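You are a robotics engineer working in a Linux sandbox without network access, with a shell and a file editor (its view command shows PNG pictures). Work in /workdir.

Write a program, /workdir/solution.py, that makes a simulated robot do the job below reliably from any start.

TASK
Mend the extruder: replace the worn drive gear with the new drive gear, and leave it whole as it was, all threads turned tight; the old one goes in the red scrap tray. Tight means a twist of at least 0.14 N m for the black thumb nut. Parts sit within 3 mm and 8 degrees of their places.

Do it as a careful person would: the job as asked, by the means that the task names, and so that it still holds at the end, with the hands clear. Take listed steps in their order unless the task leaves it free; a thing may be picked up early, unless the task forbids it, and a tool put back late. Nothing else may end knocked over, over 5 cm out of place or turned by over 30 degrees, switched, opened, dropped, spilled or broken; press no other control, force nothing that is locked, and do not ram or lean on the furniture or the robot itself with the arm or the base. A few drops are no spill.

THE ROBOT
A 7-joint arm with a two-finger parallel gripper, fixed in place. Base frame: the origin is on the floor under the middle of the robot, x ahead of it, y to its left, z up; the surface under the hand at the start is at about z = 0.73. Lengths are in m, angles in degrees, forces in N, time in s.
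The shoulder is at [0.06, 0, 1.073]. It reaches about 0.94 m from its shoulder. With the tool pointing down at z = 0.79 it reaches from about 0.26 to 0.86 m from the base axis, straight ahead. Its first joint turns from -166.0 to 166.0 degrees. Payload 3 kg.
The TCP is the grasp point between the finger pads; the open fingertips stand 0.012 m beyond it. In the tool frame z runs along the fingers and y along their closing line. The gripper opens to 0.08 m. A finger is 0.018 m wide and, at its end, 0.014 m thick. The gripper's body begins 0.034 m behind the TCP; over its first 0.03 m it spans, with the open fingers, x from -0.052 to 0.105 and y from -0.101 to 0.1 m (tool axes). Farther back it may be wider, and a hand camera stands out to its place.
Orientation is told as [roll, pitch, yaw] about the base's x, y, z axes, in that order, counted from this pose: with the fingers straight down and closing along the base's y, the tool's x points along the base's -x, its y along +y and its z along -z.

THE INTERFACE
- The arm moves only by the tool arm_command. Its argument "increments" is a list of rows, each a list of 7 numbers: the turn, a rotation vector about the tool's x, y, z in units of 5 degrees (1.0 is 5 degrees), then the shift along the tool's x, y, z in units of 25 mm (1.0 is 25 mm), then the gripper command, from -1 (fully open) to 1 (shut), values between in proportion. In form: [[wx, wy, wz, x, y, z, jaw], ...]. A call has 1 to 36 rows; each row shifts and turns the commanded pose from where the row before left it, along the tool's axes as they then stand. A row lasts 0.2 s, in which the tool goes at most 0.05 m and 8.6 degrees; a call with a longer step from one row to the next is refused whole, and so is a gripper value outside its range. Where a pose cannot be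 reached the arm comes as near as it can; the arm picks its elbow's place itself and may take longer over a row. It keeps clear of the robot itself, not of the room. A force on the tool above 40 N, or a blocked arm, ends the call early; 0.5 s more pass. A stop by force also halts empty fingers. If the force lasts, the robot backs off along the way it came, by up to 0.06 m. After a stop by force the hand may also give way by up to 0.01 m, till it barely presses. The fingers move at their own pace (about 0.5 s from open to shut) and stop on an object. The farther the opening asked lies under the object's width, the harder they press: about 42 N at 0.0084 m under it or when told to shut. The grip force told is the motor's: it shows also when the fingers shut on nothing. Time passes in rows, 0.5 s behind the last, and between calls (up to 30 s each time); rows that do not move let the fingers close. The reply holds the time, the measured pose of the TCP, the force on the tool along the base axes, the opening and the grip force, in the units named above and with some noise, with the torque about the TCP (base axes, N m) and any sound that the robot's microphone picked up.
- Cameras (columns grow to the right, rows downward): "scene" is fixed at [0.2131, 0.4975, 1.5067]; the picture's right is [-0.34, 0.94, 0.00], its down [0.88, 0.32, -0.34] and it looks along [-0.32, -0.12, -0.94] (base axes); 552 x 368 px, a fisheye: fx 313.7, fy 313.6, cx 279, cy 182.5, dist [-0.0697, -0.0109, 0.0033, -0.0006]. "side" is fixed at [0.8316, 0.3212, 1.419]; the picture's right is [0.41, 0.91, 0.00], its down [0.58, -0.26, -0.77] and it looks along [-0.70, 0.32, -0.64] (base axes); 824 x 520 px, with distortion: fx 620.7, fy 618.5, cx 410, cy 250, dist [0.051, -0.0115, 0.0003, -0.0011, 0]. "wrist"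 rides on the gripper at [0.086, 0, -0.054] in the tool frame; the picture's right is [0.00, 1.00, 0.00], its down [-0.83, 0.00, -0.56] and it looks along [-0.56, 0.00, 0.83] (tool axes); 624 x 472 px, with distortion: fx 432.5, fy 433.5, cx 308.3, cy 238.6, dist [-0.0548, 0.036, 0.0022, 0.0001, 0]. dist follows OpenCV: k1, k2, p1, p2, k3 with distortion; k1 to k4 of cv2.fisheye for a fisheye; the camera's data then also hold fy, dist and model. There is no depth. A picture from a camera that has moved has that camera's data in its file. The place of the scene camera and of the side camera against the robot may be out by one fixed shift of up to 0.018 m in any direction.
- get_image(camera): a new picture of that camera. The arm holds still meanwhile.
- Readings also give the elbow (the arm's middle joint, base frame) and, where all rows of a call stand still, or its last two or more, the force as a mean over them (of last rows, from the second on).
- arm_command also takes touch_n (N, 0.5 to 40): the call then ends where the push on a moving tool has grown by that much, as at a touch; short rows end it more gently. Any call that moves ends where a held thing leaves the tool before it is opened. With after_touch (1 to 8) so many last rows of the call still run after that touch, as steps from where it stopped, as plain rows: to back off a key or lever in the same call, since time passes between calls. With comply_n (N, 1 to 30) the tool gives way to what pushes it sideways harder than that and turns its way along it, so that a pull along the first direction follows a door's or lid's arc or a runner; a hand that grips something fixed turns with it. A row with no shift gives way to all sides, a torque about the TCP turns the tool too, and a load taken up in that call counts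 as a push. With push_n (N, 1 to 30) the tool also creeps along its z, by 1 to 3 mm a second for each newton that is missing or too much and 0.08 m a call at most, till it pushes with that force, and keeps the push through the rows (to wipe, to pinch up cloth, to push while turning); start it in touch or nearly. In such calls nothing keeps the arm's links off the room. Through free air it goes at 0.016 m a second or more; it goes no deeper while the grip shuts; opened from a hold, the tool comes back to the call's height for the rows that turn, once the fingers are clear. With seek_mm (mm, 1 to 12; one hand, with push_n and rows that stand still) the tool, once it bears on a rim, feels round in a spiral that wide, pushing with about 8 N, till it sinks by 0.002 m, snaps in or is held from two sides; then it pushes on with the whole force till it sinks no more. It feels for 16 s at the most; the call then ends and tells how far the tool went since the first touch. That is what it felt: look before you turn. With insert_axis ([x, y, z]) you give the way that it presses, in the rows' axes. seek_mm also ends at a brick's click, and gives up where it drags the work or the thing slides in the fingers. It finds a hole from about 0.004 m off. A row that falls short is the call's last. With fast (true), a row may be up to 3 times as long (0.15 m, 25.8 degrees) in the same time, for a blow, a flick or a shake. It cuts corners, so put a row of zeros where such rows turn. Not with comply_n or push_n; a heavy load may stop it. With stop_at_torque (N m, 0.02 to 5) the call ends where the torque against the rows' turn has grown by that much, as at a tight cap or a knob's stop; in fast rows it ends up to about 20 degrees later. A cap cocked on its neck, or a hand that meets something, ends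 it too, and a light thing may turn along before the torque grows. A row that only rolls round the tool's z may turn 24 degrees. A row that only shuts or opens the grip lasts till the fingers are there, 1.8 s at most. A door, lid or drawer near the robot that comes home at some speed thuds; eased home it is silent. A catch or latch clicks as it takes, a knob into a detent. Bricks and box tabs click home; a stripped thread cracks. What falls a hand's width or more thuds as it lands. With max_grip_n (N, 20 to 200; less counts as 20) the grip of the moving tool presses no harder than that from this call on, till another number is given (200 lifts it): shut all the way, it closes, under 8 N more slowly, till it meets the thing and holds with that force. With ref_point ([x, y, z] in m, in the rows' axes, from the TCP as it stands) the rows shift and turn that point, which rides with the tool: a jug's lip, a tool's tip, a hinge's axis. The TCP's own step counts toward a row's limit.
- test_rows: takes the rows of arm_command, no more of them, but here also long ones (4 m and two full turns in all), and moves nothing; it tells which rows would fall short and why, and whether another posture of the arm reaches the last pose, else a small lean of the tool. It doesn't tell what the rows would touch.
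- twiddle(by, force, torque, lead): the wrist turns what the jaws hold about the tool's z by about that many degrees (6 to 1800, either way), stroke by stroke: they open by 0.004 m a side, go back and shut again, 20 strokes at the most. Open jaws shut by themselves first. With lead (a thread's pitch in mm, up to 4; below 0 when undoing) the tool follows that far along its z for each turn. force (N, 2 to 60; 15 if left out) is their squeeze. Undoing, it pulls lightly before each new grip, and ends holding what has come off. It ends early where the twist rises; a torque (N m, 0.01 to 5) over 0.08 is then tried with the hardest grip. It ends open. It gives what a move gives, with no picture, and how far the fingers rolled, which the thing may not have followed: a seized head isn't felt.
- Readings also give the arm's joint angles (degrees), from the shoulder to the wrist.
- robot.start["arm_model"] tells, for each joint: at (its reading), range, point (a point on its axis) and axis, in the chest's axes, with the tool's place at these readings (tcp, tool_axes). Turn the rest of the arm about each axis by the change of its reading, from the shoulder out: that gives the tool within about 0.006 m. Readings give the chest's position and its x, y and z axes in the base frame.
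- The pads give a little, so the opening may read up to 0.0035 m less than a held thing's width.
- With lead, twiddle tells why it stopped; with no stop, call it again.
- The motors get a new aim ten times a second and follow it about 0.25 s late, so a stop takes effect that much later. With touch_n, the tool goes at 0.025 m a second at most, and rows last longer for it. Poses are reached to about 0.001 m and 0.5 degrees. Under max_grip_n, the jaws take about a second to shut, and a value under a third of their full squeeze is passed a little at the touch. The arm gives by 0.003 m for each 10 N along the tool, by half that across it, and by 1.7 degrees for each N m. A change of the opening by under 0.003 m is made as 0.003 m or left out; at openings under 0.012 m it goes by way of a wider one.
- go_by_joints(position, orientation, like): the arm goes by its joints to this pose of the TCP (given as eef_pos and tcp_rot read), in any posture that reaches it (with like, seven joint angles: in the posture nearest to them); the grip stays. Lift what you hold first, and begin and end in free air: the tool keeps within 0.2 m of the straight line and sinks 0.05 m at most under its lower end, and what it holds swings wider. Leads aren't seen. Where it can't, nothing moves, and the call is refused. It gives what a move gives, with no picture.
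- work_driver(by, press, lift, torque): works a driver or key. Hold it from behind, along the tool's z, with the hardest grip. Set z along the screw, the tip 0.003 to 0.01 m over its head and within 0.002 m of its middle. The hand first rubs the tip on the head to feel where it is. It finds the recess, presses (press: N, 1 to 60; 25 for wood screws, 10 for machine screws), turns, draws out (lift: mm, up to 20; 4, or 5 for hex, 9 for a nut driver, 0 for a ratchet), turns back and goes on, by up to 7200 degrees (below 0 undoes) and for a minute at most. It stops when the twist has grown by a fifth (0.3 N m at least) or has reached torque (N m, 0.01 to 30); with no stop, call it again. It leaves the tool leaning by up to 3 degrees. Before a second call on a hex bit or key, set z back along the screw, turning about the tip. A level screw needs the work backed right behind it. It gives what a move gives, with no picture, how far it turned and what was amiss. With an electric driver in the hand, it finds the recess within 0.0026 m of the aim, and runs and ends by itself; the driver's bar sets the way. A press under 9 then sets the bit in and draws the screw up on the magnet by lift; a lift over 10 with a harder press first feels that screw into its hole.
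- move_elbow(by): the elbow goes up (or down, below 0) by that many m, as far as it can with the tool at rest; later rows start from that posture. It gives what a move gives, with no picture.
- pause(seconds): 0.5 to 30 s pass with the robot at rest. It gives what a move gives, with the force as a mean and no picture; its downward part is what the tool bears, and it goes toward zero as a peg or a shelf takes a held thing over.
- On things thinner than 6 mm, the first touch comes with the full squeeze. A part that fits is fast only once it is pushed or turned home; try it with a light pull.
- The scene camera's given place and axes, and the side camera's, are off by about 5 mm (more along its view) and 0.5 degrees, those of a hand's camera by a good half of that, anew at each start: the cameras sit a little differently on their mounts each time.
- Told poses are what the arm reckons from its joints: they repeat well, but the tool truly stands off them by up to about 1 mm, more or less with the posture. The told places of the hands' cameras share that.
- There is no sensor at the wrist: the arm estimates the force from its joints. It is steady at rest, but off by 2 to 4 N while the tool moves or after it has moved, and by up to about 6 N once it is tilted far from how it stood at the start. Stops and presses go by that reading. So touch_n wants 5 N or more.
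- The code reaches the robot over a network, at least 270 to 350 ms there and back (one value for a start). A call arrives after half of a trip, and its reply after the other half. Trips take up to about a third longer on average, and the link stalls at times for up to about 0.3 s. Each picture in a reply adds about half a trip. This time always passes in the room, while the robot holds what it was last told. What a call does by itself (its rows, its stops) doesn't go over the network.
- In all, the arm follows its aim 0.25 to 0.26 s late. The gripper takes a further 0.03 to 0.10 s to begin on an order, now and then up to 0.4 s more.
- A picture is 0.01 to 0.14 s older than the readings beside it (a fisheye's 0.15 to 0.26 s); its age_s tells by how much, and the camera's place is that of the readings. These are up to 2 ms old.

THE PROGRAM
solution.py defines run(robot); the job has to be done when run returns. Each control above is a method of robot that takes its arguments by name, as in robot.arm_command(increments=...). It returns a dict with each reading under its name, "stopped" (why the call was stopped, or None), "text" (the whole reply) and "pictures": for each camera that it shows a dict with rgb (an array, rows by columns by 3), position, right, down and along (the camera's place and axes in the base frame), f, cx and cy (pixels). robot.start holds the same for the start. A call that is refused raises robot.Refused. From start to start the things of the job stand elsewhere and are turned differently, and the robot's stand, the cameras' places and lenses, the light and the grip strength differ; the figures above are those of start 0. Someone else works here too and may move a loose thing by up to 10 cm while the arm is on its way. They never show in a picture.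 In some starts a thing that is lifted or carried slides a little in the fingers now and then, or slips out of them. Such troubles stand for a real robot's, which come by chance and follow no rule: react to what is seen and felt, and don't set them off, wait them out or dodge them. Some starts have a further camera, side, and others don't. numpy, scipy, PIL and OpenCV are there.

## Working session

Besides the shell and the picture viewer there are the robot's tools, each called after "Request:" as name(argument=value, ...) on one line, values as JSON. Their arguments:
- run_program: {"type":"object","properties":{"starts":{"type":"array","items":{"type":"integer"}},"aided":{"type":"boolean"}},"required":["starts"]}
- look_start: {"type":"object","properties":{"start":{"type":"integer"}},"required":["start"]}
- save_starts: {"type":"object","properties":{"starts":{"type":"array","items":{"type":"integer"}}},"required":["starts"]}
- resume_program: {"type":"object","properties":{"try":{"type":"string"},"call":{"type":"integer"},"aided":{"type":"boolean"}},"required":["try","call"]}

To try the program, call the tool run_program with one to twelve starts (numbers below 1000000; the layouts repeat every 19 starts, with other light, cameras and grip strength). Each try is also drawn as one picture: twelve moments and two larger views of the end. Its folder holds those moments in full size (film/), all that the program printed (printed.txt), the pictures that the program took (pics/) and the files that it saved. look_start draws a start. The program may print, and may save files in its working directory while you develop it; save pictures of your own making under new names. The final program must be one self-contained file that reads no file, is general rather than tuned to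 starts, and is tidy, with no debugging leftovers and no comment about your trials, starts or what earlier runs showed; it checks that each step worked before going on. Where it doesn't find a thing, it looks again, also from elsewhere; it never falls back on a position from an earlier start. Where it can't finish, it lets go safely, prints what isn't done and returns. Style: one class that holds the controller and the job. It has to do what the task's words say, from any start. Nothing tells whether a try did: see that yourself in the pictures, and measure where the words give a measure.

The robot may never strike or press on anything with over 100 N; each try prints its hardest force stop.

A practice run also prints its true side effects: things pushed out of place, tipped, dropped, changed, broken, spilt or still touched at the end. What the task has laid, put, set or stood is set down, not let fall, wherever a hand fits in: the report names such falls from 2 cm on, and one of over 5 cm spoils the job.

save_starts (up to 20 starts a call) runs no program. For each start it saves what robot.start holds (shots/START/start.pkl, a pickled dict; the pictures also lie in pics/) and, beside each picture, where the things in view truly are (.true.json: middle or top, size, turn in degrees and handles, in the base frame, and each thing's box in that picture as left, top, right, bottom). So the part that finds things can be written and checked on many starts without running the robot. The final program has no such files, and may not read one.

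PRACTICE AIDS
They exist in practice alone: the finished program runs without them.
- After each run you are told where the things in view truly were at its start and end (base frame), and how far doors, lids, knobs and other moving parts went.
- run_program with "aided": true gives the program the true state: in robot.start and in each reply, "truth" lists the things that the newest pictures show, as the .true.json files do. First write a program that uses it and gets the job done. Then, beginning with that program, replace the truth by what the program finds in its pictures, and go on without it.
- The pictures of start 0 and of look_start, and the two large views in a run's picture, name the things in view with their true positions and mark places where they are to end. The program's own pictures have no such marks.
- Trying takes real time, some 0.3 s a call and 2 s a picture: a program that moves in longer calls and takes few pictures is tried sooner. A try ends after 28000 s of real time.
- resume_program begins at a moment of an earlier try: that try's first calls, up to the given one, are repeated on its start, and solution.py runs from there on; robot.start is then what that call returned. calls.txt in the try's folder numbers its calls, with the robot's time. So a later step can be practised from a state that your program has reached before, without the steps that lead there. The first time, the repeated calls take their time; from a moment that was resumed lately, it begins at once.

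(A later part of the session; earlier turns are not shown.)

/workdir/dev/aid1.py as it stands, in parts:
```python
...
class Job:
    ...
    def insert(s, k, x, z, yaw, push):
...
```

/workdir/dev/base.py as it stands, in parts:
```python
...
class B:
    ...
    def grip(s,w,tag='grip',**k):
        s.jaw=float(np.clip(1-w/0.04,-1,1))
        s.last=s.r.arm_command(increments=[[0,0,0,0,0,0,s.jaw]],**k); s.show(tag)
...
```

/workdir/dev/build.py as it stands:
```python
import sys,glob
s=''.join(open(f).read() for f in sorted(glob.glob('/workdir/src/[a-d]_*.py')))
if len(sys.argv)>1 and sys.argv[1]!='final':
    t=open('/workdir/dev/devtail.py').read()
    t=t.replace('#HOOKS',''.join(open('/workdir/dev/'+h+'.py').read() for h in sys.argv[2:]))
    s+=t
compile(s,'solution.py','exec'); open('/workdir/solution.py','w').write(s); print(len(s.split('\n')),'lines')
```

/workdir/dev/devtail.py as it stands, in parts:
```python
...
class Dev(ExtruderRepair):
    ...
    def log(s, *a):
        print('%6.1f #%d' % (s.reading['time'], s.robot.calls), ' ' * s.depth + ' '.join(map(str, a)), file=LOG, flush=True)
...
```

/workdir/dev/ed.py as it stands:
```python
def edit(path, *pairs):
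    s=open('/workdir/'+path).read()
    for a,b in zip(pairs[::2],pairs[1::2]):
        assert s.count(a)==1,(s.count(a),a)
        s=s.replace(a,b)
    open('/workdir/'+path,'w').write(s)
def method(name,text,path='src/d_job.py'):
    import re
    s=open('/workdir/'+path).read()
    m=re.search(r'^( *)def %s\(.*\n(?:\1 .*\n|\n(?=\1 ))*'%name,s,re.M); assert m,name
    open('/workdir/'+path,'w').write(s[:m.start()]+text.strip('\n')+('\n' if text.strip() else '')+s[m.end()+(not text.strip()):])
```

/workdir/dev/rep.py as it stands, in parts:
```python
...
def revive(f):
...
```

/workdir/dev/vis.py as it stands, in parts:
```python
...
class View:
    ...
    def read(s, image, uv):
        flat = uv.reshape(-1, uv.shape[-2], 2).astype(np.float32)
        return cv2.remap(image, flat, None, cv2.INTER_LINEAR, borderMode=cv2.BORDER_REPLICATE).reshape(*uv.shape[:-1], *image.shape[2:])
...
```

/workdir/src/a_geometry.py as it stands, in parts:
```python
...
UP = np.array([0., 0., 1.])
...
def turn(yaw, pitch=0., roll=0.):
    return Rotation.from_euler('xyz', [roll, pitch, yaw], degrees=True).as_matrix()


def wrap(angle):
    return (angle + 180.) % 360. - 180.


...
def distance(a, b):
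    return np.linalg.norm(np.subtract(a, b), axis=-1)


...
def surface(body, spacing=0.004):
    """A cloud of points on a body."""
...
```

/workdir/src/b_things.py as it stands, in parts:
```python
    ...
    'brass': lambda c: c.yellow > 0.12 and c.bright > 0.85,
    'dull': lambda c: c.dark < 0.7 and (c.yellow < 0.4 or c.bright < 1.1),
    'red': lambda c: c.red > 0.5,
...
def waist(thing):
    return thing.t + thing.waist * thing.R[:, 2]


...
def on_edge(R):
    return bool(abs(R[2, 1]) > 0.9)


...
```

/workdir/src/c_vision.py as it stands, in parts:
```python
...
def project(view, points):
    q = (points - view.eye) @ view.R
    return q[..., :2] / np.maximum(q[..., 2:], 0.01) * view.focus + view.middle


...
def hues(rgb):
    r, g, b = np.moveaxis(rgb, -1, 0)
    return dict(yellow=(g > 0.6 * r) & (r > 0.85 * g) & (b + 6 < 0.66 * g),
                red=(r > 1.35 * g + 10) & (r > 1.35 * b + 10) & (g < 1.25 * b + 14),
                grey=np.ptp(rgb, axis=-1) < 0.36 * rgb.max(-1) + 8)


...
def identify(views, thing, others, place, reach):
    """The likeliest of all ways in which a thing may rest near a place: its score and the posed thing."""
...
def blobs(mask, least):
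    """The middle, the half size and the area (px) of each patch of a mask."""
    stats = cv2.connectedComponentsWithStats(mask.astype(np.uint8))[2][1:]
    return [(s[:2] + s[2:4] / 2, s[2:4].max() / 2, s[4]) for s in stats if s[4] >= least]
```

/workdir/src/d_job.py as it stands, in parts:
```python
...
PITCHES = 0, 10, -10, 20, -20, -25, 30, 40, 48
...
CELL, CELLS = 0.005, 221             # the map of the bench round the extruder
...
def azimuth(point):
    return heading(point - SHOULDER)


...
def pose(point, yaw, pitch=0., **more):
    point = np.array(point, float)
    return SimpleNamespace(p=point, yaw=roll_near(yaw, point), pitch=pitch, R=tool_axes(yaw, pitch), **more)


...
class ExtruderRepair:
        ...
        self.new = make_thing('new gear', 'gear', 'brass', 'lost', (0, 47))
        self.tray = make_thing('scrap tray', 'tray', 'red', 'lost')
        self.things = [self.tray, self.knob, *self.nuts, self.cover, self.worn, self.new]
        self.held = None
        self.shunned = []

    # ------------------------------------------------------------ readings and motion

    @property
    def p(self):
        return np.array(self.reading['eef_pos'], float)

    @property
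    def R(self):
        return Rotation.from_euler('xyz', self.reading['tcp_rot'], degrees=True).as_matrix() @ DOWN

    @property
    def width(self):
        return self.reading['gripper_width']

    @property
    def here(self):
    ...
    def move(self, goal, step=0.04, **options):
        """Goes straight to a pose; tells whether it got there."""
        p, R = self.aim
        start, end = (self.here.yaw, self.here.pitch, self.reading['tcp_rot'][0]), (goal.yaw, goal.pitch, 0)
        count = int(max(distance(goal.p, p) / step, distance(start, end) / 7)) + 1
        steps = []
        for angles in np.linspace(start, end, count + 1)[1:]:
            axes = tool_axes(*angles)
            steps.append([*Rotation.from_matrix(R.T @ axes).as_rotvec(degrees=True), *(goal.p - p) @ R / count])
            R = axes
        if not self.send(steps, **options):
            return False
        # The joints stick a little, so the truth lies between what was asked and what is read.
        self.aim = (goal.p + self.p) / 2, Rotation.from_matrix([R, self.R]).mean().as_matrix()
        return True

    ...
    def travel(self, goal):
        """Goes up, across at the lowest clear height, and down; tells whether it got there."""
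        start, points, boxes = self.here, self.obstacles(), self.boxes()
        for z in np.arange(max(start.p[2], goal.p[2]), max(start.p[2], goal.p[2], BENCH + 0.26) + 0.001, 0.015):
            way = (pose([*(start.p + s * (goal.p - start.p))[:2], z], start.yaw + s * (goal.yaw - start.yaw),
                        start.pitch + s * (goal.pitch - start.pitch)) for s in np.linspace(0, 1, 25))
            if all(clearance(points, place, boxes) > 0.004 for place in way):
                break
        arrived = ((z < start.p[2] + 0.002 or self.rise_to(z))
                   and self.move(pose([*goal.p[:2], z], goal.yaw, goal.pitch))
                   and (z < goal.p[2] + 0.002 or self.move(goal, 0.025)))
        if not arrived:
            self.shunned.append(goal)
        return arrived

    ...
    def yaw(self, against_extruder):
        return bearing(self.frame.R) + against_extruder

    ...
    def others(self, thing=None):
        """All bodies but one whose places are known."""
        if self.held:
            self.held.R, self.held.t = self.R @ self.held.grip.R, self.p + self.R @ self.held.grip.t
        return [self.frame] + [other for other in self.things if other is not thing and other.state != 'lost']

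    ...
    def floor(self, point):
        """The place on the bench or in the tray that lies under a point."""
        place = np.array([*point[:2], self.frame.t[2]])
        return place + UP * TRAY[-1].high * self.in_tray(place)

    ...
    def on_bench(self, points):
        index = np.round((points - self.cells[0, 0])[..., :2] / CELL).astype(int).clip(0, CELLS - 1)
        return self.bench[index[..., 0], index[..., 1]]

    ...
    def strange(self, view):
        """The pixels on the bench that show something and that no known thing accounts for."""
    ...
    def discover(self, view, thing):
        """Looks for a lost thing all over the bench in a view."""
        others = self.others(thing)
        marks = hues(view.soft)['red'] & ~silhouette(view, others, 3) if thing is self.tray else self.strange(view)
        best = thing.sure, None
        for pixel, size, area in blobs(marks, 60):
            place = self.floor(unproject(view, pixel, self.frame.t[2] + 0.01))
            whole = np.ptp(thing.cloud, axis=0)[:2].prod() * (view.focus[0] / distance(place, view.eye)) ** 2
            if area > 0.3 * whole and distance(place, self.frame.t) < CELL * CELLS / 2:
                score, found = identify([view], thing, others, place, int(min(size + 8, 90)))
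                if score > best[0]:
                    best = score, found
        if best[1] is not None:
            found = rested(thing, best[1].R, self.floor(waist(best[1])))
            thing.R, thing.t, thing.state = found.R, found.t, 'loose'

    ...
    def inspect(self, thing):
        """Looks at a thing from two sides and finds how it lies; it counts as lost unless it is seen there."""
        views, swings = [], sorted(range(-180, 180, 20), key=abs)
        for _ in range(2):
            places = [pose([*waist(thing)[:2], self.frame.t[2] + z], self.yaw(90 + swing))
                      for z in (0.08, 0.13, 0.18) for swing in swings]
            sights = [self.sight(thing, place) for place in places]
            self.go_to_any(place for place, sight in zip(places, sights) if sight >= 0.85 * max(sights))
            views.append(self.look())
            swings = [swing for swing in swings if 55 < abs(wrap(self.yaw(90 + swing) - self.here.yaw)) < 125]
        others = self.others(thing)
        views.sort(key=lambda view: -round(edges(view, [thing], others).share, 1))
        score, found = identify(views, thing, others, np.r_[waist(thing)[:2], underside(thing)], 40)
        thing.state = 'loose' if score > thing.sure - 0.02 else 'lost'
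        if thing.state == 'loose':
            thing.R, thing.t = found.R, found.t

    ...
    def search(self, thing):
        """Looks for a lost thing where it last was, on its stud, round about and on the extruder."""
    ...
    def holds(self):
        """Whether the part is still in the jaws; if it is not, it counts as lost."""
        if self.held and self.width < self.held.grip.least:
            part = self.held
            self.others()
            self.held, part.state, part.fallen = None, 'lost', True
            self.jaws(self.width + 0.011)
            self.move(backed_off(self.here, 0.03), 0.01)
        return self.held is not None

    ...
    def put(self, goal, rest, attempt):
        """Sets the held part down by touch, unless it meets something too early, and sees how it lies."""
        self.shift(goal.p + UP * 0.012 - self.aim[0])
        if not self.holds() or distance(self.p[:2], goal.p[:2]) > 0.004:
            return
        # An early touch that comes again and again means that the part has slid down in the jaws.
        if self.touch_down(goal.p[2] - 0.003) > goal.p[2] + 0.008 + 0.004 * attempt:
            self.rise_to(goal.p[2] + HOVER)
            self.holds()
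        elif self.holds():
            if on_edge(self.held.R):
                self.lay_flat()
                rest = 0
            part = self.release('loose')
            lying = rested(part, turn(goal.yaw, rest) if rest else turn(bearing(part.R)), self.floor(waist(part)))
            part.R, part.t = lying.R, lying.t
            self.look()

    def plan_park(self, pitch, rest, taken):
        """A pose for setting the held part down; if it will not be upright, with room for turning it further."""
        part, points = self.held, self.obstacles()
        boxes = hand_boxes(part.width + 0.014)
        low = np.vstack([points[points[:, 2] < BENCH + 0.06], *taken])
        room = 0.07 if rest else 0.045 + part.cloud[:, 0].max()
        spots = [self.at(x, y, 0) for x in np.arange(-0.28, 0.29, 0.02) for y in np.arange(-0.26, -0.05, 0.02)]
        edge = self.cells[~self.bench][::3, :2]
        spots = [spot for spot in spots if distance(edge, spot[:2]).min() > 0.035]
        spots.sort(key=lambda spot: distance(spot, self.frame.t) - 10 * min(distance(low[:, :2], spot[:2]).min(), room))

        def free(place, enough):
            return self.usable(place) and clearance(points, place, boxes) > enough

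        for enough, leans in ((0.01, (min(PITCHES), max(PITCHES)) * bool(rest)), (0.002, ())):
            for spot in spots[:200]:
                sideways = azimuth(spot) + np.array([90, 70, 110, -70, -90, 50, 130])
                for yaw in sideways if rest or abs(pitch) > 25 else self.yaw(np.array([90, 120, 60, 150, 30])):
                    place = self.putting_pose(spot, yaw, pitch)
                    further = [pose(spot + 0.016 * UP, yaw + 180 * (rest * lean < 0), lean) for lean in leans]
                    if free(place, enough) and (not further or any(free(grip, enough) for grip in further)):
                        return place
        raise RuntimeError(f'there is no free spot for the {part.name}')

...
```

```bash
cd /workdir && export OMP_NUM_THREADS=1 && python - <<'EOF'
import sys; sys.path.insert(0,'dev')
from ed import *
edit('src/d_job.py',
'''        start, end = (self.here.yaw, self.here.pitch, self.reading['tcp_rot'][0]), (goal.yaw, goal.pitch, 0)
''','''        lean, pitch, yaw = self.reading['tcp_rot']
        start, end = (self.here.yaw + wrap(yaw - self.here.yaw), pitch, lean), (goal.yaw, goal.pitch, 0)
''',
'if on_edge(self.held.R):','if self.held is self.cover and on_edge(self.cover.R):',
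'''        if not arrived:
            self.shunned.append(goal)
''','''        if not arrived and not self.slipped:
            self.shunned.append(goal)
''',
'''        if self.held and self.width < self.held.grip.least:
''','''        if self.slipped:
''',
'''    @property
    def here(self):''','''    @property
    def slipped(self):
        return self.held is not None and self.width < self.held.grip.least

    @property
    def here(self):''',
'''((0.01, (min(PITCHES), max(PITCHES)) * bool(rest)), (0.002, ()))''','''((0.01, (min(PITCHES), max(PITCHES)) if rest else (0,)), (0.002, ()))''',
'''"""A pose for setting the held part down; if it will not be upright, with room for turning it further."""''',
'''"""A pose for setting the held part down where there is room for the grip that is to follow."""''')
EOF
python dev/build.py dev h_drop; grep -h -B3 "LOST FROM" runs/043*/log.txt runs/033*/log.txt | grep "~" | cut -c1-260
cat > dev/t1.py <<'EOF'
exec(open('/workdir/dev/rep.py').read().split("if __name__")[0])
import glob,re
out=[]
for r in sorted(glob.glob('runs/04[034]_*')):
    L=open(r+'/log.txt').read().split('\n'); n=None
    for l in L:
        m=re.search(r'picture (\d+)',l)
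        if m: n=int(m.group(1))
        m=re.search(r'found (.*) loose (\[.*?\])',l)
        if m and m.group(1)!='scrap tray' and n>9:
            job,view,d=revive(glob.glob(r+'/v%03d_*'%n)[0]); th=[t for t in job.things if t.name==m.group(1)][0]; th.state='lost'
            c=np.array(eval(m.group(2))); px=project(view,c)
            bl=[b for b in blobs(job.strange(view),60) if np.abs(b[0]-px).max()<b[1]+10]
            if not bl: continue
            whole=np.ptp(th.cloud,axis=0)[:2].prod()*(view.focus[0]/distance(c,view.eye))**2
            out.append((round(max(b[2] for b in bl)/whole,1),r[5:8]+r[14:],n,th.name[:5],np.round((c-job.frame.t)@job.frame.R*1000).astype(int).tolist()[:2]))
out.sort(reverse=True); print(len(out))
for o in out[:22]: print(*o)
EOF
python dev/t1.py
```

```text
1580 lines
 164.0 #91      ~ [] stopped in row 16: the held thing left the tool; the commanded pose is now the measured one [0.1609, 0.6356, 0.8429] F [0.2, -0.5, -0.5] w 0.0
 507.9 #288      ~ ['heard: thud'] stopped in row 2: the held thing left the tool; the commanded pose is now the measured one [0.0474, 0.658, 0.8439] F [0.4, -1.0, 0.5] w 0.0
 317.8 #165      ~ [] stopped in row 7: the held thing left the tool; the commanded pose is now the measured one [0.3316, 0.508, 0.8438] F [1.1, 1.4, 0.2] w 0.0
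 756.4 #414      ~ ['heard: thud'] stopped in row 6: the held thing left the tool; the commanded pose is now the measured one [0.2951, 0.5461, 0.8426] F [0.7, -0.9, 0.6] w 0.0
122
100.4 044141 38 worn  [-399, 63]
95.5 044141 51 worn  [-390, 61]
14.8 044141 45 worn  [-385, 57]
12.6 040118 68 worn  [26, -75]
7.6 040118 76 worn  [35, -72]
5.9 040112 133 secon [48, -2]
4.9 044132 18 worn  [-42, -140]
4.4 040118 80 worn  [49, -71]
4.0 044137 17 worn  [47, -47]
3.7 044133 26 new g [-55, -137]
3.6 044131 28 new g [-92, 41]
3.4 044132 40 new g [-98, -147]
3.3 044141 63 worn  [-396, 75]
3.2 040118 33 new g [-30, 96]
3.2 040113 22 new g [34, -125]
3.1 044133 43 new g [-55, -101]
3.1 040118 39 new g [-30, 100]
3.1 040118 27 new g [-29, 79]
3.0 044141 61 worn  [-396, 67]
3.0 044141 60 worn  [-386, 67]
3.0 044133 37 new g [-59, -82]
2.9 044133 54 new g [-42, -106]
```

```bash
cd /workdir && export OMP_NUM_THREADS=1 && grep -A400 "DROP worn gear \[47" runs/044_start141/log.txt | grep "picture\|found\|seen" | cut -c1-110 | awk '{printf "%s ", ($3=="picture")? "p"$4 : $3}' ; cat > dev/t1.py <<'EOF'
exec(open('/workdir/dev/rep.py').read().split("if __name__")[0])
import glob,re
out=[]
for r in sorted(glob.glob('runs/044_*')):
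    L=open(r+'/log.txt').read().split('\n'); n=None
    for l in L:
        m=re.search(r'picture (\d+)',l)
        if m: n=int(m.group(1))
        m=re.search(r'found (.*) loose (\[.*?\])',l)
        if m and m.group(1)!='scrap tray' and n>9:
            job,view,d=revive(glob.glob(r+'/v%03d_*'%n)[0]); th=[t for t in job.things if t.name==m.group(1)][0]; th.state='lost'
            c=np.array(eval(m.group(2)))
            sc,f=identify([view],th,job.others(th),job.floor(c),15)
            out.append((round(sc,2),r[14:],n,th.name[:5],int(distance(c,job.frame.t)*100)))
out.sort(); print(len(out))
print('; '.join(' '.join(map(str,o)) for o in out))
EOF
python dev/t1.py; python dev/rep.py 3 0.7 runs/044_start141/v0{23,24,25,27,38,60}_*
```

```text
p17 p18 p19 p20 p21 p22 found p23 p24 seen p25 p26 p27 p28 p29 p30 p31 p32 p33 p34 p35 p36 found p37 p38 found seen p39 p40 seen p41 found p42 p43 seen p44 p45 found p46 p47 seen p48 p49 seen p50 p51 found p52 p53 seen p54 p55 seen p56 found p57 p58 seen p59 found p60 found p61 found seen p62 p63 found p64 seen 54
0.37 141 60 worn  39; 0.45 141 59 worn  39; 0.47 141 22 worn  3; 0.47 141 61 worn  40; 0.47 141 63 worn  40; 0.49 131 75 feed  22; 0.49 141 51 worn  39; 0.51 141 45 worn  38; 0.53 141 36 worn  40; 0.53 141 56 worn  39; 0.54 141 38 worn  40; 0.55 131 84 feed  22; 0.55 141 41 worn  38; 0.56 132 73 feed  9; 0.57 136 12 feed  11; 0.58 133 26 new g 14; 0.59 131 90 feed  23; 0.59 132 26 worn  11; 0.6 133 10 feed  9; 0.6 136 41 first 20; 0.62 133 37 new g 10; 0.62 134 10 feed  13; 0.63 131 40 new g 17; 0.63 133 43 new g 11; 0.63 136 47 first 19; 0.64 131 35 new g 20; 0.64 133 15 secon 15; 0.64 136 14 first 16; 0.64 136 19 cover 14; 0.64 136 64 first 17; 0.66 131 28 new g 10; 0.67 132 47 new g 19; 0.67 134 52 cover 6; 0.67 136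 58 first 16; 0.68 134 84 secon 12; 0.69 133 33 new g 13; 0.69 137 14 cover 23; 0.69 137 17 worn  6; 0.69 137 58 cover 22; 0.69 137 64 cover 22; 0.7 133 54 new g 11; 0.71 132 18 worn  14; 0.71 134 14 first 9; 0.71 134 73 secon 12; 0.72 131 22 new g 10; 0.72 132 51 new g 19; 0.72 137 95 cover 23; 0.73 135 42 secon 13; 0.74 131 53 cover 23; 0.74 132 40 new g 17; 0.78 134 57 cover 13; 0.79 134 20 cover 5; 0.79 134 90 secon 14; 0.8 135 16 cover 19
```

View /workdir/dev/a.png

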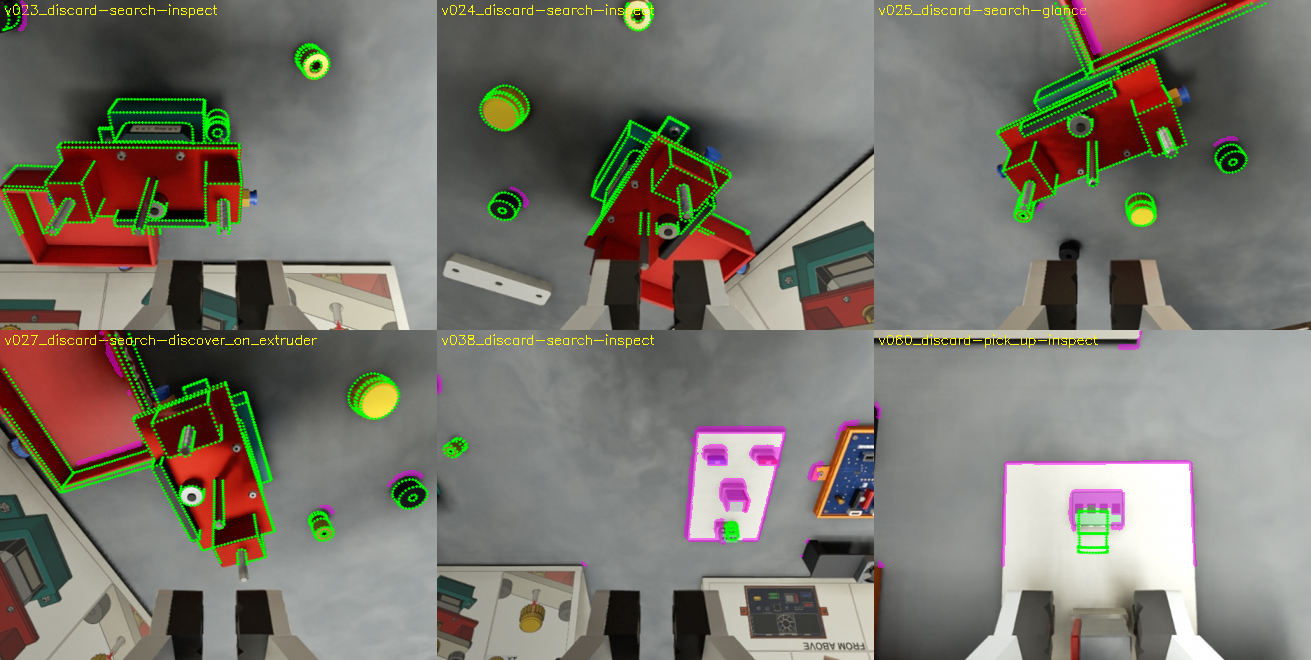

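```bash
cd /workdir && export OMP_NUM_THREADS=1 && python - <<'EOF'
import sys; sys.path.insert(0,'dev')
from ed import *
edit('src/d_job.py',
'''            if area > 0.3 * whole and distance(place, self.frame.t) < CELL * CELLS / 2:
                score, found = identify([view], thing, others, place, int(min(size + 8, 90)))
''','''            if area > 0.3 * whole:
                score, found = identify([view], thing, others, place, int(min(size + 8, 90)))
                score -= max(0, distance(place, self.frame.t) - 0.29)
''',
'''"""Looks for a lost thing all over the bench in a view."""''',
'''"""Looks for a lost thing all over the bench in a view; far from the work it has to match better."""''')
edit('src/c_vision.py',
'''                grey=np.ptp''','''                green=(g > 1.25 * r + 8) & (g > 0.85 * b),
                grey=np.ptp''')
edit('src/b_things.py',"c.dark < 0.7 and (c.yellow","c.dark < 0.7 and c.green < 0.25 and (c.yellow")
EOF
python dev/build.py dev h_drop; python -c "import solution"
```

```text
1582 lines
```

Request:
run_program(starts=[133,135,137,138,139,140,142,143], aided=true)

```text
start 133: the program ran to its end; ended at 1315 s after 724 calls; force stops 0; side effects: none; picture: runs/045_start133/film.png
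truly, at the start (base frame, m): new drive gear middle [0.188, 0.586, 0.739], turned -101.0 degrees; extruder cover middle [0.284, 0.689, 0.801], turned -11.0 degrees; black thumb nut middle [0.246, 0.697, 0.813], turned -11.0 degrees; black thumb nut middle [0.322, 0.682, 0.813], turned -11.0 degrees; feed knob middle [0.284, 0.689, 0.817], turned -11.0 degrees; worn drive gear middle [0.284, 0.689, 0.786], turned -11.0 degrees; red scrap tray top [0.474, 0.672, 0.734], turned -11.0 degrees
truly, at the end (base frame, m): new drive gear middle [0.284, 0.69, 0.786], turned -30.0 degrees; extruder cover middle [0.284, 0.69, 0.801], turned -11.0 degrees; black thumb nut middle [0.246, 0.697, 0.813], turned -66.0 degrees; black thumb nut middle [0.322, 0.682, 0.813], turned -179.0 degrees; feed knob middle [0.284, 0.689, 0.817], turned 67.0 degrees; worn drive gear middle [0.475, 0.672, 0.743], turned -11.0 degrees; red scrap tray top [0.474, 0.672, 0.734], turned -11.0 degrees; red scrap tray middle [0.474, 0.672, 0.742], turned -11.0 degrees; extruder leaflet middle [0.265, 0.937, 0.863], turned -10.0 degrees
72 feed k dropped [0, 0, 106] -> on [0, 0, 86] tilt 0 (true 0 err 3)
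107 feed k dropped [0, -100, 57] -> loose [-20, -133, 8] tilt 180 (true 0 err 106)
344 second dropped [-101, -60, 85] -> loose [-118, -60, 9] tilt 90 (true 0 err 121)
443 new ge dropped [-55, -91, 112] -> loose [-61, -95, 6] tilt 90 (true 0 err 23)
524 new ge dropped [-131, -127, 61] -> loose [-160, -116, 6] tilt 90 (true 0 err 91)
564 new ge dropped [-142, -125, 51] -> loose [-131, -131, 6] tilt 90 (true 0 err 62)
638 new ge dropped [-106, -121, 113] -> loose [-84, -105, 6] tilt 90 (true 0 err 19)
The extruder is mended and the worn gear is in the scrap tray.
time 1315 calls 724 pictures 105 cpu 33

start 135: the program ran to its end; ended at 927 s after 483 calls; force stops 0; side effects: none; picture: runs/045_start135/film.png
truly, at the start (base frame, m): new drive gear middle [0.0, 0.648, 0.739], turned -39.0 degrees; extruder cover middle [0.051, 0.728, 0.801], turned 10.0 degrees; black thumb nut middle [0.013, 0.721, 0.813], turned 10.0 degrees; black thumb nut middle [0.09, 0.735, 0.813], turned 10.0 degrees; feed knob middle [0.051, 0.728, 0.817], turned 10.0 degrees; red scrap tray top [0.174, 0.779, 0.734], turned -107.0 degrees
truly, at the end (base frame, m): new drive gear middle [0.051, 0.728, 0.786], turned -39.0 degrees; extruder cover middle [0.051, 0.728, 0.801], turned 10.0 degrees; black thumb nut middle [0.013, 0.721, 0.813], turned -78.0 degrees; black thumb nut middle [0.09, 0.735, 0.813], turned -101.0 degrees; feed knob middle [0.051, 0.728, 0.817], turned 10.0 degrees; worn drive gear middle [0.176, 0.777, 0.743], turned 70.0 degrees; red scrap tray top [0.174, 0.779, 0.734], turned -107.0 degrees; red scrap tray middle [0.174, 0.779, 0.742], turned -107.0 degrees; extruder leaflet middle [-0.032, 0.943, 0.863], turned 9.0 degrees
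333 cover dropped [0, 0, 103] -> on [0, 0, 71] tilt 0 (true 0 err 0)
368 cover dropped [-81, -180, 55] -> loose [-80, -177, 4] tilt 0 (true 0 err 0)
692 second dropped [-141, -60, 110] -> loose [-142, -60, 10] tilt 0 (true 0 err 1)
The extruder is mended and the worn gear is in the scrap tray.
time 927 calls 483 pictures 51 cpu 19

start 137: the program ran to its end; ended at 1286 s after 686 calls; force stops 0; side effects: none; picture: runs/045_start137/film.png
truly, at the start (base frame, m): new drive gear middle [0.59, -0.374, 0.739], turned -28.0 degrees; extruder cover middle [0.533, -0.396, 0.801], turned -99.0 degrees; black thumb nut middle [0.539, -0.357, 0.813], turned -99.0 degrees; black thumb nut middle [0.527, -0.434, 0.813], turned -99.0 degrees; feed knob middle [0.533, -0.396, 0.817], turned -99.0 degrees; red scrap tray top [0.432, -0.403, 0.734], turned -110.0 degrees; blue fuse middle [0.546, -0.029, 0.749], turned -99.0 degrees; red fuse middle [0.554, 0.023, 0.749], turned -99.0 degrees; grey relay middle [0.598, -0.011, 0.753], turned -99.0 degrees; fuse holder middle [0.601, -0.012, 0.738], turned -99.0 degrees; green terminal plug middle [0.651, -0.02, 0.748], turned -99.0 degrees
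truly, at the end (base frame, m): new drive gear middle [0.533, -0.396, 0.786], turned -29.0 degrees; extruder cover middle [0.534, -0.396, 0.801], turned -99.0 degrees; black thumb nut middle [0.539, -0.357, 0.813], turned -14.0 degrees; black thumb nut middle [0.527, -0.434, 0.813], turned 128.0 degrees; feed knob middle [0.533, -0.396, 0.817], turned -99.0 degrees; worn drive gear middle [0.43, -0.404, 0.743], turned -90.0 degrees; red scrap tray top [0.431, -0.403, 0.734], turned -111.0 degrees; red scrap tray middle [0.431, -0.403, 0.742], turned -111.0 degrees; extruder leaflet middle [0.773, -0.358, 0.863], turned -100.0 degrees; blue fuse middle [0.546, -0.029, 0.749], turned -99.0 degrees
365 cover dropped [98, -98, 104] -> loose [119, -102, 17] tilt 16 (true 10 err 6)
400 worn g dropped [24, -98, 127] -> loose [18, -77, 17] tilt 0 (true 0 err 1)
675 cover sought -> loose [117, -102, 17] tilt 16 (true 10 err 6)
713 cover sought -> loose [120, -102, 17] tilt 16 (true 10 err 6)
814 first  sought -> loose [132, -59, 10] tilt 0 (true 0 err 1)
854 first  dropped [133, -60, 65] -> loose [133, -59, 10] tilt 0 (true 0 err 1)
1211 feed k dropped [-101, -61, 59] -> loose [-101, -60, 8] tilt 0 (true 0 err 2)
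The extruder is mended and the worn gear is in the scrap tray.
time 1286 calls 686 pictures 114 cpu 107

start 138: the program ran to its end; ended at 1134 s after 642 calls; force stops 0; side effects: none; picture: runs/045_start138/film.png
truly, at the start (base frame, m): new drive gear middle [0.136, 0.541, 0.739], turned 173.0 degrees; extruder cover middle [0.16, 0.733, 0.801], turned 8.0 degrees; black thumb nut middle [0.121, 0.728, 0.813], turned 8.0 degrees; black thumb nut middle [0.198, 0.739, 0.813], turned 8.0 degrees; feed knob middle [0.16, 0.733, 0.817], turned 8.0 degrees; red scrap tray top [0.256, 0.671, 0.734], turned 62.0 degrees; blue fuse middle [-0.195, 0.638, 0.749], turned 8.0 degrees; red fuse middle [-0.246, 0.631, 0.749], turned 8.0 degrees; grey relay middle [-0.227, 0.682, 0.753], turned 8.0 degrees; fuse holder middle [-0.227, 0.686, 0.738], turned 8.0 degrees; green terminal plug middle [-0.234, 0.736, 0.748], turned 8.0 degrees
truly, at the end (base frame, m): new drive gear middle [0.16, 0.734, 0.786], turned 174.0 degrees; extruder cover middle [0.159, 0.733, 0.801], turned 7.0 degrees; black thumb nut middle [0.121, 0.728, 0.813], turned -87.0 degrees; black thumb nut middle [0.198, 0.739, 0.813], turned 140.0 degrees; feed knob middle [0.16, 0.733, 0.817], turned 101.0 degrees; worn drive gear middle [0.263, 0.668, 0.743], turned -37.0 degrees; red scrap tray top [0.259, 0.67, 0.734], turned 61.0 degrees; red scrap tray middle [0.259, 0.67, 0.742], turned 61.0 degrees; extruder leaflet middle [0.246, 0.936, 0.863], turned 2.0 degrees; blue fuse middle [-0.195, 0.638, 0.749], turned 8.0 degrees
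70 feed k dropped [-56, -73, 107] -> loose [-47, -59, 12] tilt 90 (true 90 err 2)
319 second dropped [-80, -120, 85] -> loose [-57, -115, 9] tilt 90 (true 90 err 1)
370 worn g dropped [0, 0, 127] -> on [0, 0, 61] tilt 0 (true 0 err 1)
403 worn g dropped [58, -50, 127] -> loose [44, -38, 5] tilt 180 (true 0 err 2)
484 new ge dropped [-39, -151, 113] -> loose [-54, -176, 13] tilt 0 (true 0 err 1)
768 second dropped [-61, -140, 61] -> loose [-68, -119, 9] tilt 90 (true 90 err 1)
802 second dropped [-68, -113, 38] -> loose [-68, -115, 9] tilt 90 (true 90 err 1)
The extruder is mended and the worn gear is in the scrap tray.
time 1134 calls 642 pictures 83 cpu 28

start 139: the program ran to its end; ended at 438 s after 249 calls; force stops 0; side effects: none; picture: runs/045_start139/film.png
truly, at the start (base frame, m): new drive gear middle [0.184, 0.721, 0.739], turned 88.0 degrees; extruder cover middle [0.077, 0.737, 0.801], turned 9.0 degrees; black thumb nut middle [0.039, 0.731, 0.813], turned 9.0 degrees; black thumb nut middle [0.116, 0.744, 0.813], turned 9.0 degrees; feed knob middle [0.077, 0.737, 0.817], turned 9.0 degrees; red scrap tray top [0.086, 0.631, 0.734], turned 53.0 degrees; red scrap tray middle [0.086, 0.631, 0.742], turned 53.0 degrees; blue fuse middle [-0.274, 0.631, 0.749], turned 9.0 degrees
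truly, at the end (base frame, m): new drive gear middle [0.098, 0.748, 0.784], turned -177.0 degrees; extruder cover middle [-0.102, 0.605, 0.734], turned -81.0 degrees; black thumb nut middle [0.212, 0.659, 0.737], turned -149.0 degrees; black thumb nut middle [0.183, 0.593, 0.737], turned -147.0 degrees; feed knob middle [-0.011, 0.661, 0.739], turned -71.0 degrees; worn drive gear middle [0.086, 0.632, 0.743], turned 9.0 degrees; red scrap tray top [0.086, 0.632, 0.734], turned 53.0 degrees; red scrap tray middle [0.086, 0.632, 0.742], turned 53.0 degrees; extruder leaflet middle [0.173, 0.945, 0.863], turned 19.0 degrees; blue fuse middle [-0.274, 0.631, 0.749], turned 9.0 degrees
57 feed k dropped [0, 0, 107] -> on [0, 0, 86] tilt 0 (true 0 err 3)
346 cover dropped [-199, -101, 79] -> loose [-199, -101, 4] tilt 0 (true 0 err 1)
427 new ge dropped [0, 0, 112] -> loose [-41, 120, 6] tilt 90 (true 90 err 135)
Stopped, as the hand cannot get at the new gear. Not done: put on the new gear; put on the cover; put on the first thumb nut; put on the second thumb nut; put on the feed knob; check the work.
time 438 calls 249 pictures 32 cpu 14

start 140: the program ran to its end; ended at 419 s after 229 calls; force stops 0; side effects: ext worn was dropped, not set down; picture: runs/045_start140/film.png
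truly, at the start (base frame, m): new drive gear middle [0.029, 0.687, 0.739], turned -155.0 degrees; extruder cover middle [0.19, 0.741, 0.801], turned -1.0 degrees; black thumb nut middle [0.151, 0.742, 0.813], turned -1.0 degrees; black thumb nut middle [0.229, 0.741, 0.813], turned -1.0 degrees; feed knob middle [0.19, 0.741, 0.817], turned -1.0 degrees; worn drive gear middle [0.19, 0.741, 0.786], turned -1.0 degrees; red scrap tray top [0.316, 0.761, 0.734], turned 125.0 degrees; blue fuse middle [-0.175, 0.702, 0.749], turned -1.0 degrees; red fuse middle [-0.227, 0.703, 0.749], turned -1.0 degrees; grey relay middle [-0.2, 0.751, 0.753], turned -1.0 degrees
truly, at the end (base frame, m): new drive gear middle [0.029, 0.687, 0.739], turned -155.0 degrees; extruder cover middle [0.326, 0.598, 0.734], turned -92.0 degrees; black thumb nut middle [0.229, 0.661, 0.737], turned -162.0 degrees; black thumb nut middle [0.188, 0.602, 0.737], turned -159.0 degrees; feed knob middle [0.143, 0.666, 0.739], turned -71.0 degrees; worn drive gear middle [0.475, 0.855, 0.737], turned -83.0 degrees; red scrap tray top [0.317, 0.763, 0.734], turned 124.0 degrees; red scrap tray middle [0.317, 0.763, 0.742], turned 124.0 degrees; extruder leaflet middle [0.265, 0.959, 0.863], turned 0.0 degrees; blue fuse middle [-0.175, 0.702, 0.749], turned -1.0 degrees
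66 feed k dropped [-51, -68, 107] -> loose [-45, -76, 8] tilt 0 (true 0 err 2)
410 worn g dropped [64, 7, 127] -> loose [277, 118, 6] tilt 90 (true 90 err 2)
Stopped, as the hand cannot get at the worn gear. Not done: put the worn gear in the scrap tray; put on the new gear; put on the cover; put on the first thumb nut; put on the second thumb nut; put on the feed knob; check the work.
time 419 calls 229 pictures 33 cpu 22

start 142: the program ran to its end; ended at 1107 s after 605 calls; force stops 1, the hardest at 40 N; side effects: none; picture: runs/045_start142/film.png
truly, at the start (base frame, m): new drive gear middle [0.232, 0.476, 0.739], turned 73.0 degrees; extruder cover middle [0.265, 0.593, 0.801], turned -4.0 degrees; black thumb nut middle [0.226, 0.596, 0.813], turned -4.0 degrees; black thumb nut middle [0.304, 0.591, 0.813], turned -4.0 degrees; feed knob middle [0.265, 0.593, 0.817], turned -4.0 degrees; worn drive gear middle [0.265, 0.593, 0.786], turned -4.0 degrees; red scrap tray top [0.383, 0.603, 0.734], turned 175.0 degrees; red scrap tray middle [0.383, 0.603, 0.742], turned 175.0 degrees
truly, at the end (base frame, m): new drive gear middle [0.265, 0.594, 0.786], turned 72.0 degrees; extruder cover middle [0.265, 0.593, 0.801], turned -4.0 degrees; black thumb nut middle [0.226, 0.596, 0.813], turned 8.0 degrees; black thumb nut middle [0.304, 0.591, 0.813], turned -101.0 degrees; feed knob middle [0.265, 0.593, 0.817], turned -4.0 degrees; worn drive gear middle [0.383, 0.604, 0.743], turned -33.0 degrees; red scrap tray top [0.383, 0.603, 0.734], turned 175.0 degrees; red scrap tray middle [0.383, 0.603, 0.742], turned 175.0 degrees; extruder leaflet middle [0.371, 0.809, 0.863], turned 1.0 degrees; blue fuse middle [-0.101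, 0.57, 0.749], turned -4.0 degrees
200 first  dropped [-49, -21, 110] -> loose [-47, -122, 3] tilt 180 (true 180 err 1)
330 second dropped [-69, -46, 109] -> loose [-48, -47, 9] tilt 90 (true 90 err 1)
365 cover dropped [-98, -36, 105] -> loose [-92, -36, 4] tilt 0 (true 0 err 1)
FORCE 830.7 ['pick_up', 'grasp'] [] stopped in row 1: the force on the tool passed its limit at 40 N (the 
The extruder is mended and the worn gear is in the scrap tray.
time 1107 calls 605 pictures 77 cpu 30

start 143: the program ran to its end; ended at 841 s after 450 calls; force stops 0; side effects: none; picture: runs/045_start143/film.png
truly, at the start (base frame, m): new drive gear middle [0.51, -0.18, 0.739], turned -119.0 degrees; extruder cover middle [0.534, -0.363, 0.801], turned -101.0 degrees; black thumb nut middle [0.541, -0.325, 0.813], turned -101.0 degrees; black thumb nut middle [0.526, -0.402, 0.813], turned -101.0 degrees; feed knob middle [0.534, -0.363, 0.817], turned -101.0 degrees; worn drive gear middle [0.534, -0.363, 0.786], turned -101.0 degrees; red scrap tray top [0.436, -0.329, 0.734], turned -179.0 degrees; blue fuse middle [0.557, 0.003, 0.749], turned -101.0 degrees; red fuse middle [0.567, 0.054, 0.749], turned -101.0 degrees; grey relay middle [0.609, 0.019, 0.753], turned -101.0 degrees; fuse holder middle [0.613, 0.019, 0.738], turned -101.0 degrees; green terminal plug middle [0.662, 0.009, 0.748], turned -101.0 degrees
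truly, at the end (base frame, m): new drive gear middle [0.534, -0.363, 0.786], turned -119.0 degrees; extruder cover middle [0.534, -0.363, 0.801], turned -101.0 degrees; black thumb nut middle [0.541, -0.325, 0.813], turned 153.0 degrees; black thumb nut middle [0.526, -0.402, 0.813], turned 133.0 degrees; feed knob middle [0.534, -0.363, 0.817], turned -101.0 degrees; worn drive gear middle [0.436, -0.329, 0.743], turned -146.0 degrees; red scrap tray top [0.436, -0.329, 0.734], turned -179.0 degrees; red scrap tray middle [0.436, -0.329, 0.742], turned -179.0 degrees; extruder leaflet middle [0.743, -0.317, 0.863], turned -93.0 degrees; blue fuse middle [0.557, 0.003, 0.749], turned -101.0 degrees
326 cover dropped [0, 0, 79] -> on [0, 0, 71] tilt 0 (true 0 err 1)
The extruder is mended and the worn gear is in the scrap tray.
time 841 calls 450 pictures 43 cpu 14
```

```bash
cd /workdir && export OMP_NUM_THREADS=1 && grep -B7 -A6 "its limit" runs/045_start142/log.txt | grep -v picture | cut -c1-260; echo; grep -A40 "DROP new gear" runs/045_start139/log.txt | cut -c1-130 | grep "picture\|found\|seen"; python dev/rep.py 3 0.7 runs/045_start139/v0{27,28,29}_*
```

```text
 812.8 #451    seen second thumb nut loose [0.2126, 0.5516, 0.7394] tilt 90 yaw -15 | true err [0.6, 0.6, -0.6] tilt 90 yaw 75.0
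 812.8 #451   > plan_grip second thumb nut
 812.8 #451   < plan_grip (pose([0.2126, 0.5519, 0.7449] y255 p10 room 0.0036), 0.0185) 
 823.6 #455   track second thumb nut loose [0.2126, 0.5516, 0.7394] tilt 90 yaw -15 | true err [0.6, 0.6, -0.6] tilt 90 yaw 75.0
 823.6 #455   > grasp second thumb nut pose([0.2126, 0.5519, 0.7449] y255 p10)
 829.6 #460       ~ [] stopped in row 1: the force on the tool passed its limit at 40 N (the readings are from after the stop); the commanded pose is now the measured one [0.2131, 0.5524, 0.7443] F [-0.6, 1.5, -1.0] w 0.0216
 830.7 #460   < grasp True second thumb nut held [0.2126, 0.5516, 0.7394] tilt 90 yaw -15 | true err [-0.4, -0.4, -0.6] tilt 90 yaw 76.0
 832.6 #461  < pick_up True 
 832.6 #461  > mount
 832.6 #461   > park
 835.5 #463    > put pose([0.2008, 0.4978, 0.7443] y204 p0) 90 0

 407.5 #231    picture 23
 410.7 #234    picture 24
 413.8 #237    picture 25
 419.8 #240    picture 26
 426.7 #242    picture 27
 426.7 #242    found new gear loose [0.0159, 0.8453, 0.7364] tilt 90 yaw -179 | true err [-82.1, 97.3, -47.6] tilt 90 yaw -177.0
 426.7 #243    picture 28
 426.7 #244    picture 29
 426.7 #244    seen new gear loose [0.0205, 0.8487, 0.7364] tilt 90 yaw 179 | true err [-77.5, 100.7, -47.6] tilt 90 yaw -177.0
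 426.7 #245    picture 30
 426.7 #246    picture 31
 426.7 #246    seen new gear loose [0.0204, 0.8487, 0.7364] tilt 90 yaw 179 | true err [-77.6, 100.7, -47.6] tilt 90 yaw -177.0
```

View /workdir/dev/a.png

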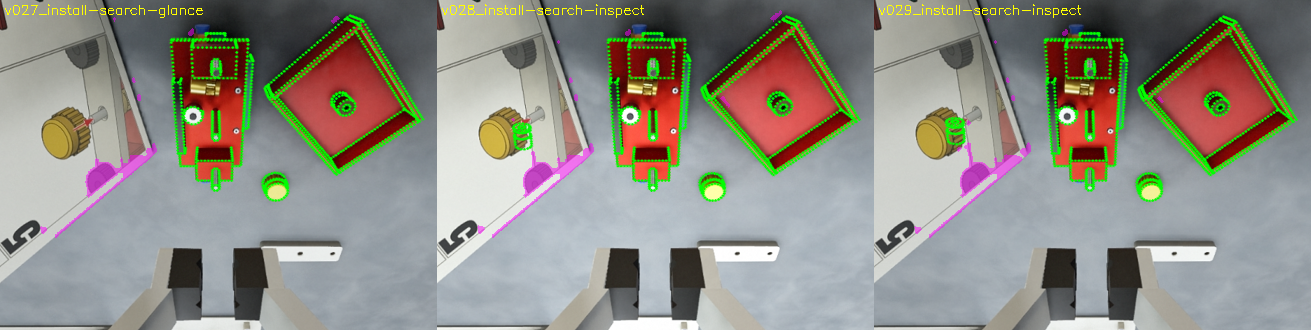

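```bash
cd /workdir && export OMP_NUM_THREADS=1 && python - <<'EOF'
import sys; sys.path.insert(0,'dev')
from ed import *
edit('src/d_job.py',
'''                score -= max(0, distance(place, self.frame.t) - 0.29)
                if score > best[0]:
''','''                score -= max(0, distance(place, self.frame.t) - 0.29)
                if score > best[0] and self.on_bench(surface(found)).any():
''',
'''        views, swings = [], sorted(range(-180, 180, 20), key=abs)
        for _ in range(2):
            places = [pose([*waist(thing)[:2], self.frame.t[2] + z], self.yaw(90 + swing))
                      for z in (0.08, 0.13, 0.18) for swing in swings]
''','''        views, swings = [], sorted(range(-180, 180, 20), key=abs)
        offsets = 0.08 * UP, 0.13 * UP, 0.18 * UP, turn(azimuth(thing.t)) @ [-0.05, 0, 0.2]
        for _ in range(2):
            under = np.r_[waist(thing)[:2], self.frame.t[2]]
            places = [pose(under + offset, self.yaw(90 + swing)) for offset in offsets for swing in swings]
''')
EOF
echo "$(ls /workdir/runs/045_start139/v023*) install:new" > dev/resume.txt; python dev/build.py dev h_nat h_resume
```

```text
1584 lines
```

Request:
resume_program(try="045_start139", call=231, aided=true)

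```text
start 139: the program ran to its end; ended at 838 s after 234 calls; force stops 4, the hardest at 62 N; side effects: none; picture: runs/046_start139/film.png
truly, at the start (base frame, m): new drive gear middle [0.184, 0.721, 0.739], turned 88.0 degrees; extruder cover middle [0.077, 0.737, 0.801], turned 9.0 degrees; black thumb nut middle [0.039, 0.731, 0.813], turned 9.0 degrees; black thumb nut middle [0.116, 0.744, 0.813], turned 9.0 degrees; feed knob middle [0.077, 0.737, 0.817], turned 9.0 degrees; red scrap tray top [0.086, 0.631, 0.734], turned 53.0 degrees; red scrap tray middle [0.086, 0.631, 0.742], turned 53.0 degrees; blue fuse middle [-0.274, 0.631, 0.749], turned 9.0 degrees
truly, at the end (base frame, m): new drive gear middle [0.077, 0.738, 0.786], turned -5.0 degrees; extruder cover middle [-0.102, 0.605, 0.734], turned -81.0 degrees; black thumb nut middle [0.212, 0.659, 0.737], turned -149.0 degrees; black thumb nut middle [0.183, 0.593, 0.737], turned -147.0 degrees; feed knob middle [-0.011, 0.661, 0.739], turned -71.0 degrees; worn drive gear middle [0.086, 0.632, 0.743], turned 9.0 degrees; red scrap tray top [0.086, 0.632, 0.734], turned 53.0 degrees; red scrap tray middle [0.086, 0.632, 0.742], turned 53.0 degrees; extruder leaflet middle [0.173, 0.945, 0.863], turned 19.0 degrees; blue fuse middle [-0.274, 0.631, 0.749], turned 9.0 degrees
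460 new ge slipped [0, 0, 112] -> loose [23, 11, 54] tilt 90 (true 90 err 2)
FORCE 482.9 ['pick_up', 'drag'] [] stopped in row 4: the force on the tool passed its limit at 60 N (the 
FORCE 484.3 ['pick_up', 'inspect'] [] stopped in row 3: the force on the tool passed its limit at 62 N (the 
FORCE 486.2 ['pick_up', 'inspect'] [] stopped in row 2: the force on the tool passed its limit at 49 N (the 
FORCE 488.3 ['search', 'check_stud'] [] stopped in row 3: the force on the tool passed its limit at 62 N (the 
544 new ge slipped [-2, -43, 54] -> loose [23, 11, 54] tilt 90 (true 90 err 2)
641 new ge slipped [-2, -43, 54] -> loose [18, -2, 54] tilt 90 (true 90 err 1)
install:new done
time 838 calls 234 pictures 64 cpu 35
```

```bash
cd /workdir && grep "found\|seen\|< plan_grip\|< grasp\|drag\|~\|discover_on" runs/046_start139/log.txt | cut -c1-170 | head -30
```

```text
 443.3 #19   > discover_on_extruder 90 new gear
 459.7 #27    seen new gear loose [0.0981, 0.7475, 0.7839] tilt 90 yaw 93 | true err [0.1, -0.5, -0.1] tilt 90 yaw -177.0
 466.3 #31    seen new gear loose [0.0981, 0.7476, 0.7839] tilt 90 yaw 93 | true err [0.1, -0.4, -0.1] tilt 90 yaw -177.0
 466.3 #31   < plan_grip (None, None) 
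 466.3 #31   > drag new gear
 481.5 #39       ~ [] stopped in row 4: the force on the tool passed its limit at 60 N (the readings are from after the stop); the commanded pose is now the measured one 
 482.9 #40       ~ [] stopped in row 3: the force on the tool passed its limit at 62 N (the readings are from after the stop); the commanded pose is now the measured one 
 484.3 #42       ~ [] stopped in row 2: the force on the tool passed its limit at 49 N (the readings are from after the stop); the commanded pose is now the measured one 
 486.2 #43    seen new gear lost [0.0831, 0.69, 0.7839] tilt 90 yaw 93 | true err [-14.9, -58.0, -0.1] tilt 90 yaw -177.0
 486.2 #44       ~ [] stopped in row 3: the force on the tool passed its limit at 62 N (the readings are from after the stop); the commanded pose is now the measured one 
 526.2 #62   > discover_on_extruder 90 new gear
 543.8 #70    seen new gear loose [0.0981, 0.7476, 0.7839] tilt 90 yaw 93 | true err [0.1, -0.4, -0.1] tilt 90 yaw -177.0
 551.7 #74    seen new gear loose [0.0978, 0.7478, 0.7839] tilt 90 yaw 94 | true err [-0.2, -0.2, -0.1] tilt 90 yaw -177.0
 551.7 #74   < plan_grip (None, None) 
 551.7 #74   > drag new gear
 583.2 #87    seen new gear lost [0.0829, 0.6902, 0.7839] tilt 90 yaw 94 | true err [-12.1, -43.8, -0.1] tilt 90 yaw -175.0
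 623.5 #107   > discover_on_extruder 90 new gear
 640.8 #115    seen new gear loose [0.0952, 0.734, 0.7839] tilt 90 yaw 95 | true err [0.2, -0.0, -0.1] tilt 90 yaw -175.0
 647.6 #119    seen new gear loose [0.0952, 0.734, 0.7839] tilt 90 yaw 96 | true err [0.2, -0.0, -0.1] tilt 90 yaw -175.0
 647.6 #119   < plan_grip (pose([0.0952, 0.734, 0.791] y186 p0 room 0.0007), 0.0237) 
 659.4 #127   < grasp True new gear held [0.0952, 0.734, 0.7839] tilt 90 yaw 96 | true err [0.2, -0.0, -0.1] tilt 90 yaw -175.0
 672.3 #136     found new gear loose [0.0157, 0.5434, 0.7364] tilt 90 yaw 96 | true err [-0.3, 0.4, -0.6] tilt 90 yaw 7.0
 680.8 #141    seen new gear loose [0.0163, 0.5434, 0.7364] tilt 90 yaw 98 | true err [0.3, 0.4, -0.6] tilt 90 yaw 7.0
 680.8 #141   < plan_grip (pose([0.0158, 0.5475, 0.7435] y98 p0 room 0.0235), 0.0271) 
 693.3 #150   < grasp True new gear held [0.0163, 0.5433, 0.7364] tilt 90 yaw 97 | true err [0.3, 0.3, -0.6] tilt 90 yaw 7.0
 714.5 #163    seen new gear loose [-0.0071, 0.5406, 0.7364] tilt 90 yaw -172 | true err [-0.1, -0.4, -0.6] tilt 90 yaw 97.0
 714.5 #163   < plan_grip (pose([-0.0105, 0.5401, 0.7464] y8 p-25 room 0.0209), 0.0271) 
 716.8 #165      ~ ["out of reach, approached as far as the arm can: row 6 (row 6: the arm would meet the robot's body; short by 0."]  [-0.0298, 0.5371, 0.8099] F [0.0, 0
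 725.9 #169    seen new gear loose [-0.0071, 0.5406, 0.7364] tilt 90 yaw -172 | true err [-0.1, -0.4, -0.6] tilt 90 yaw 97.0
 725.9 #169   < plan_grip (pose([-0.0112, 0.54, 0.7435] y188 p0 room 0.0318), 0.0271) 
```

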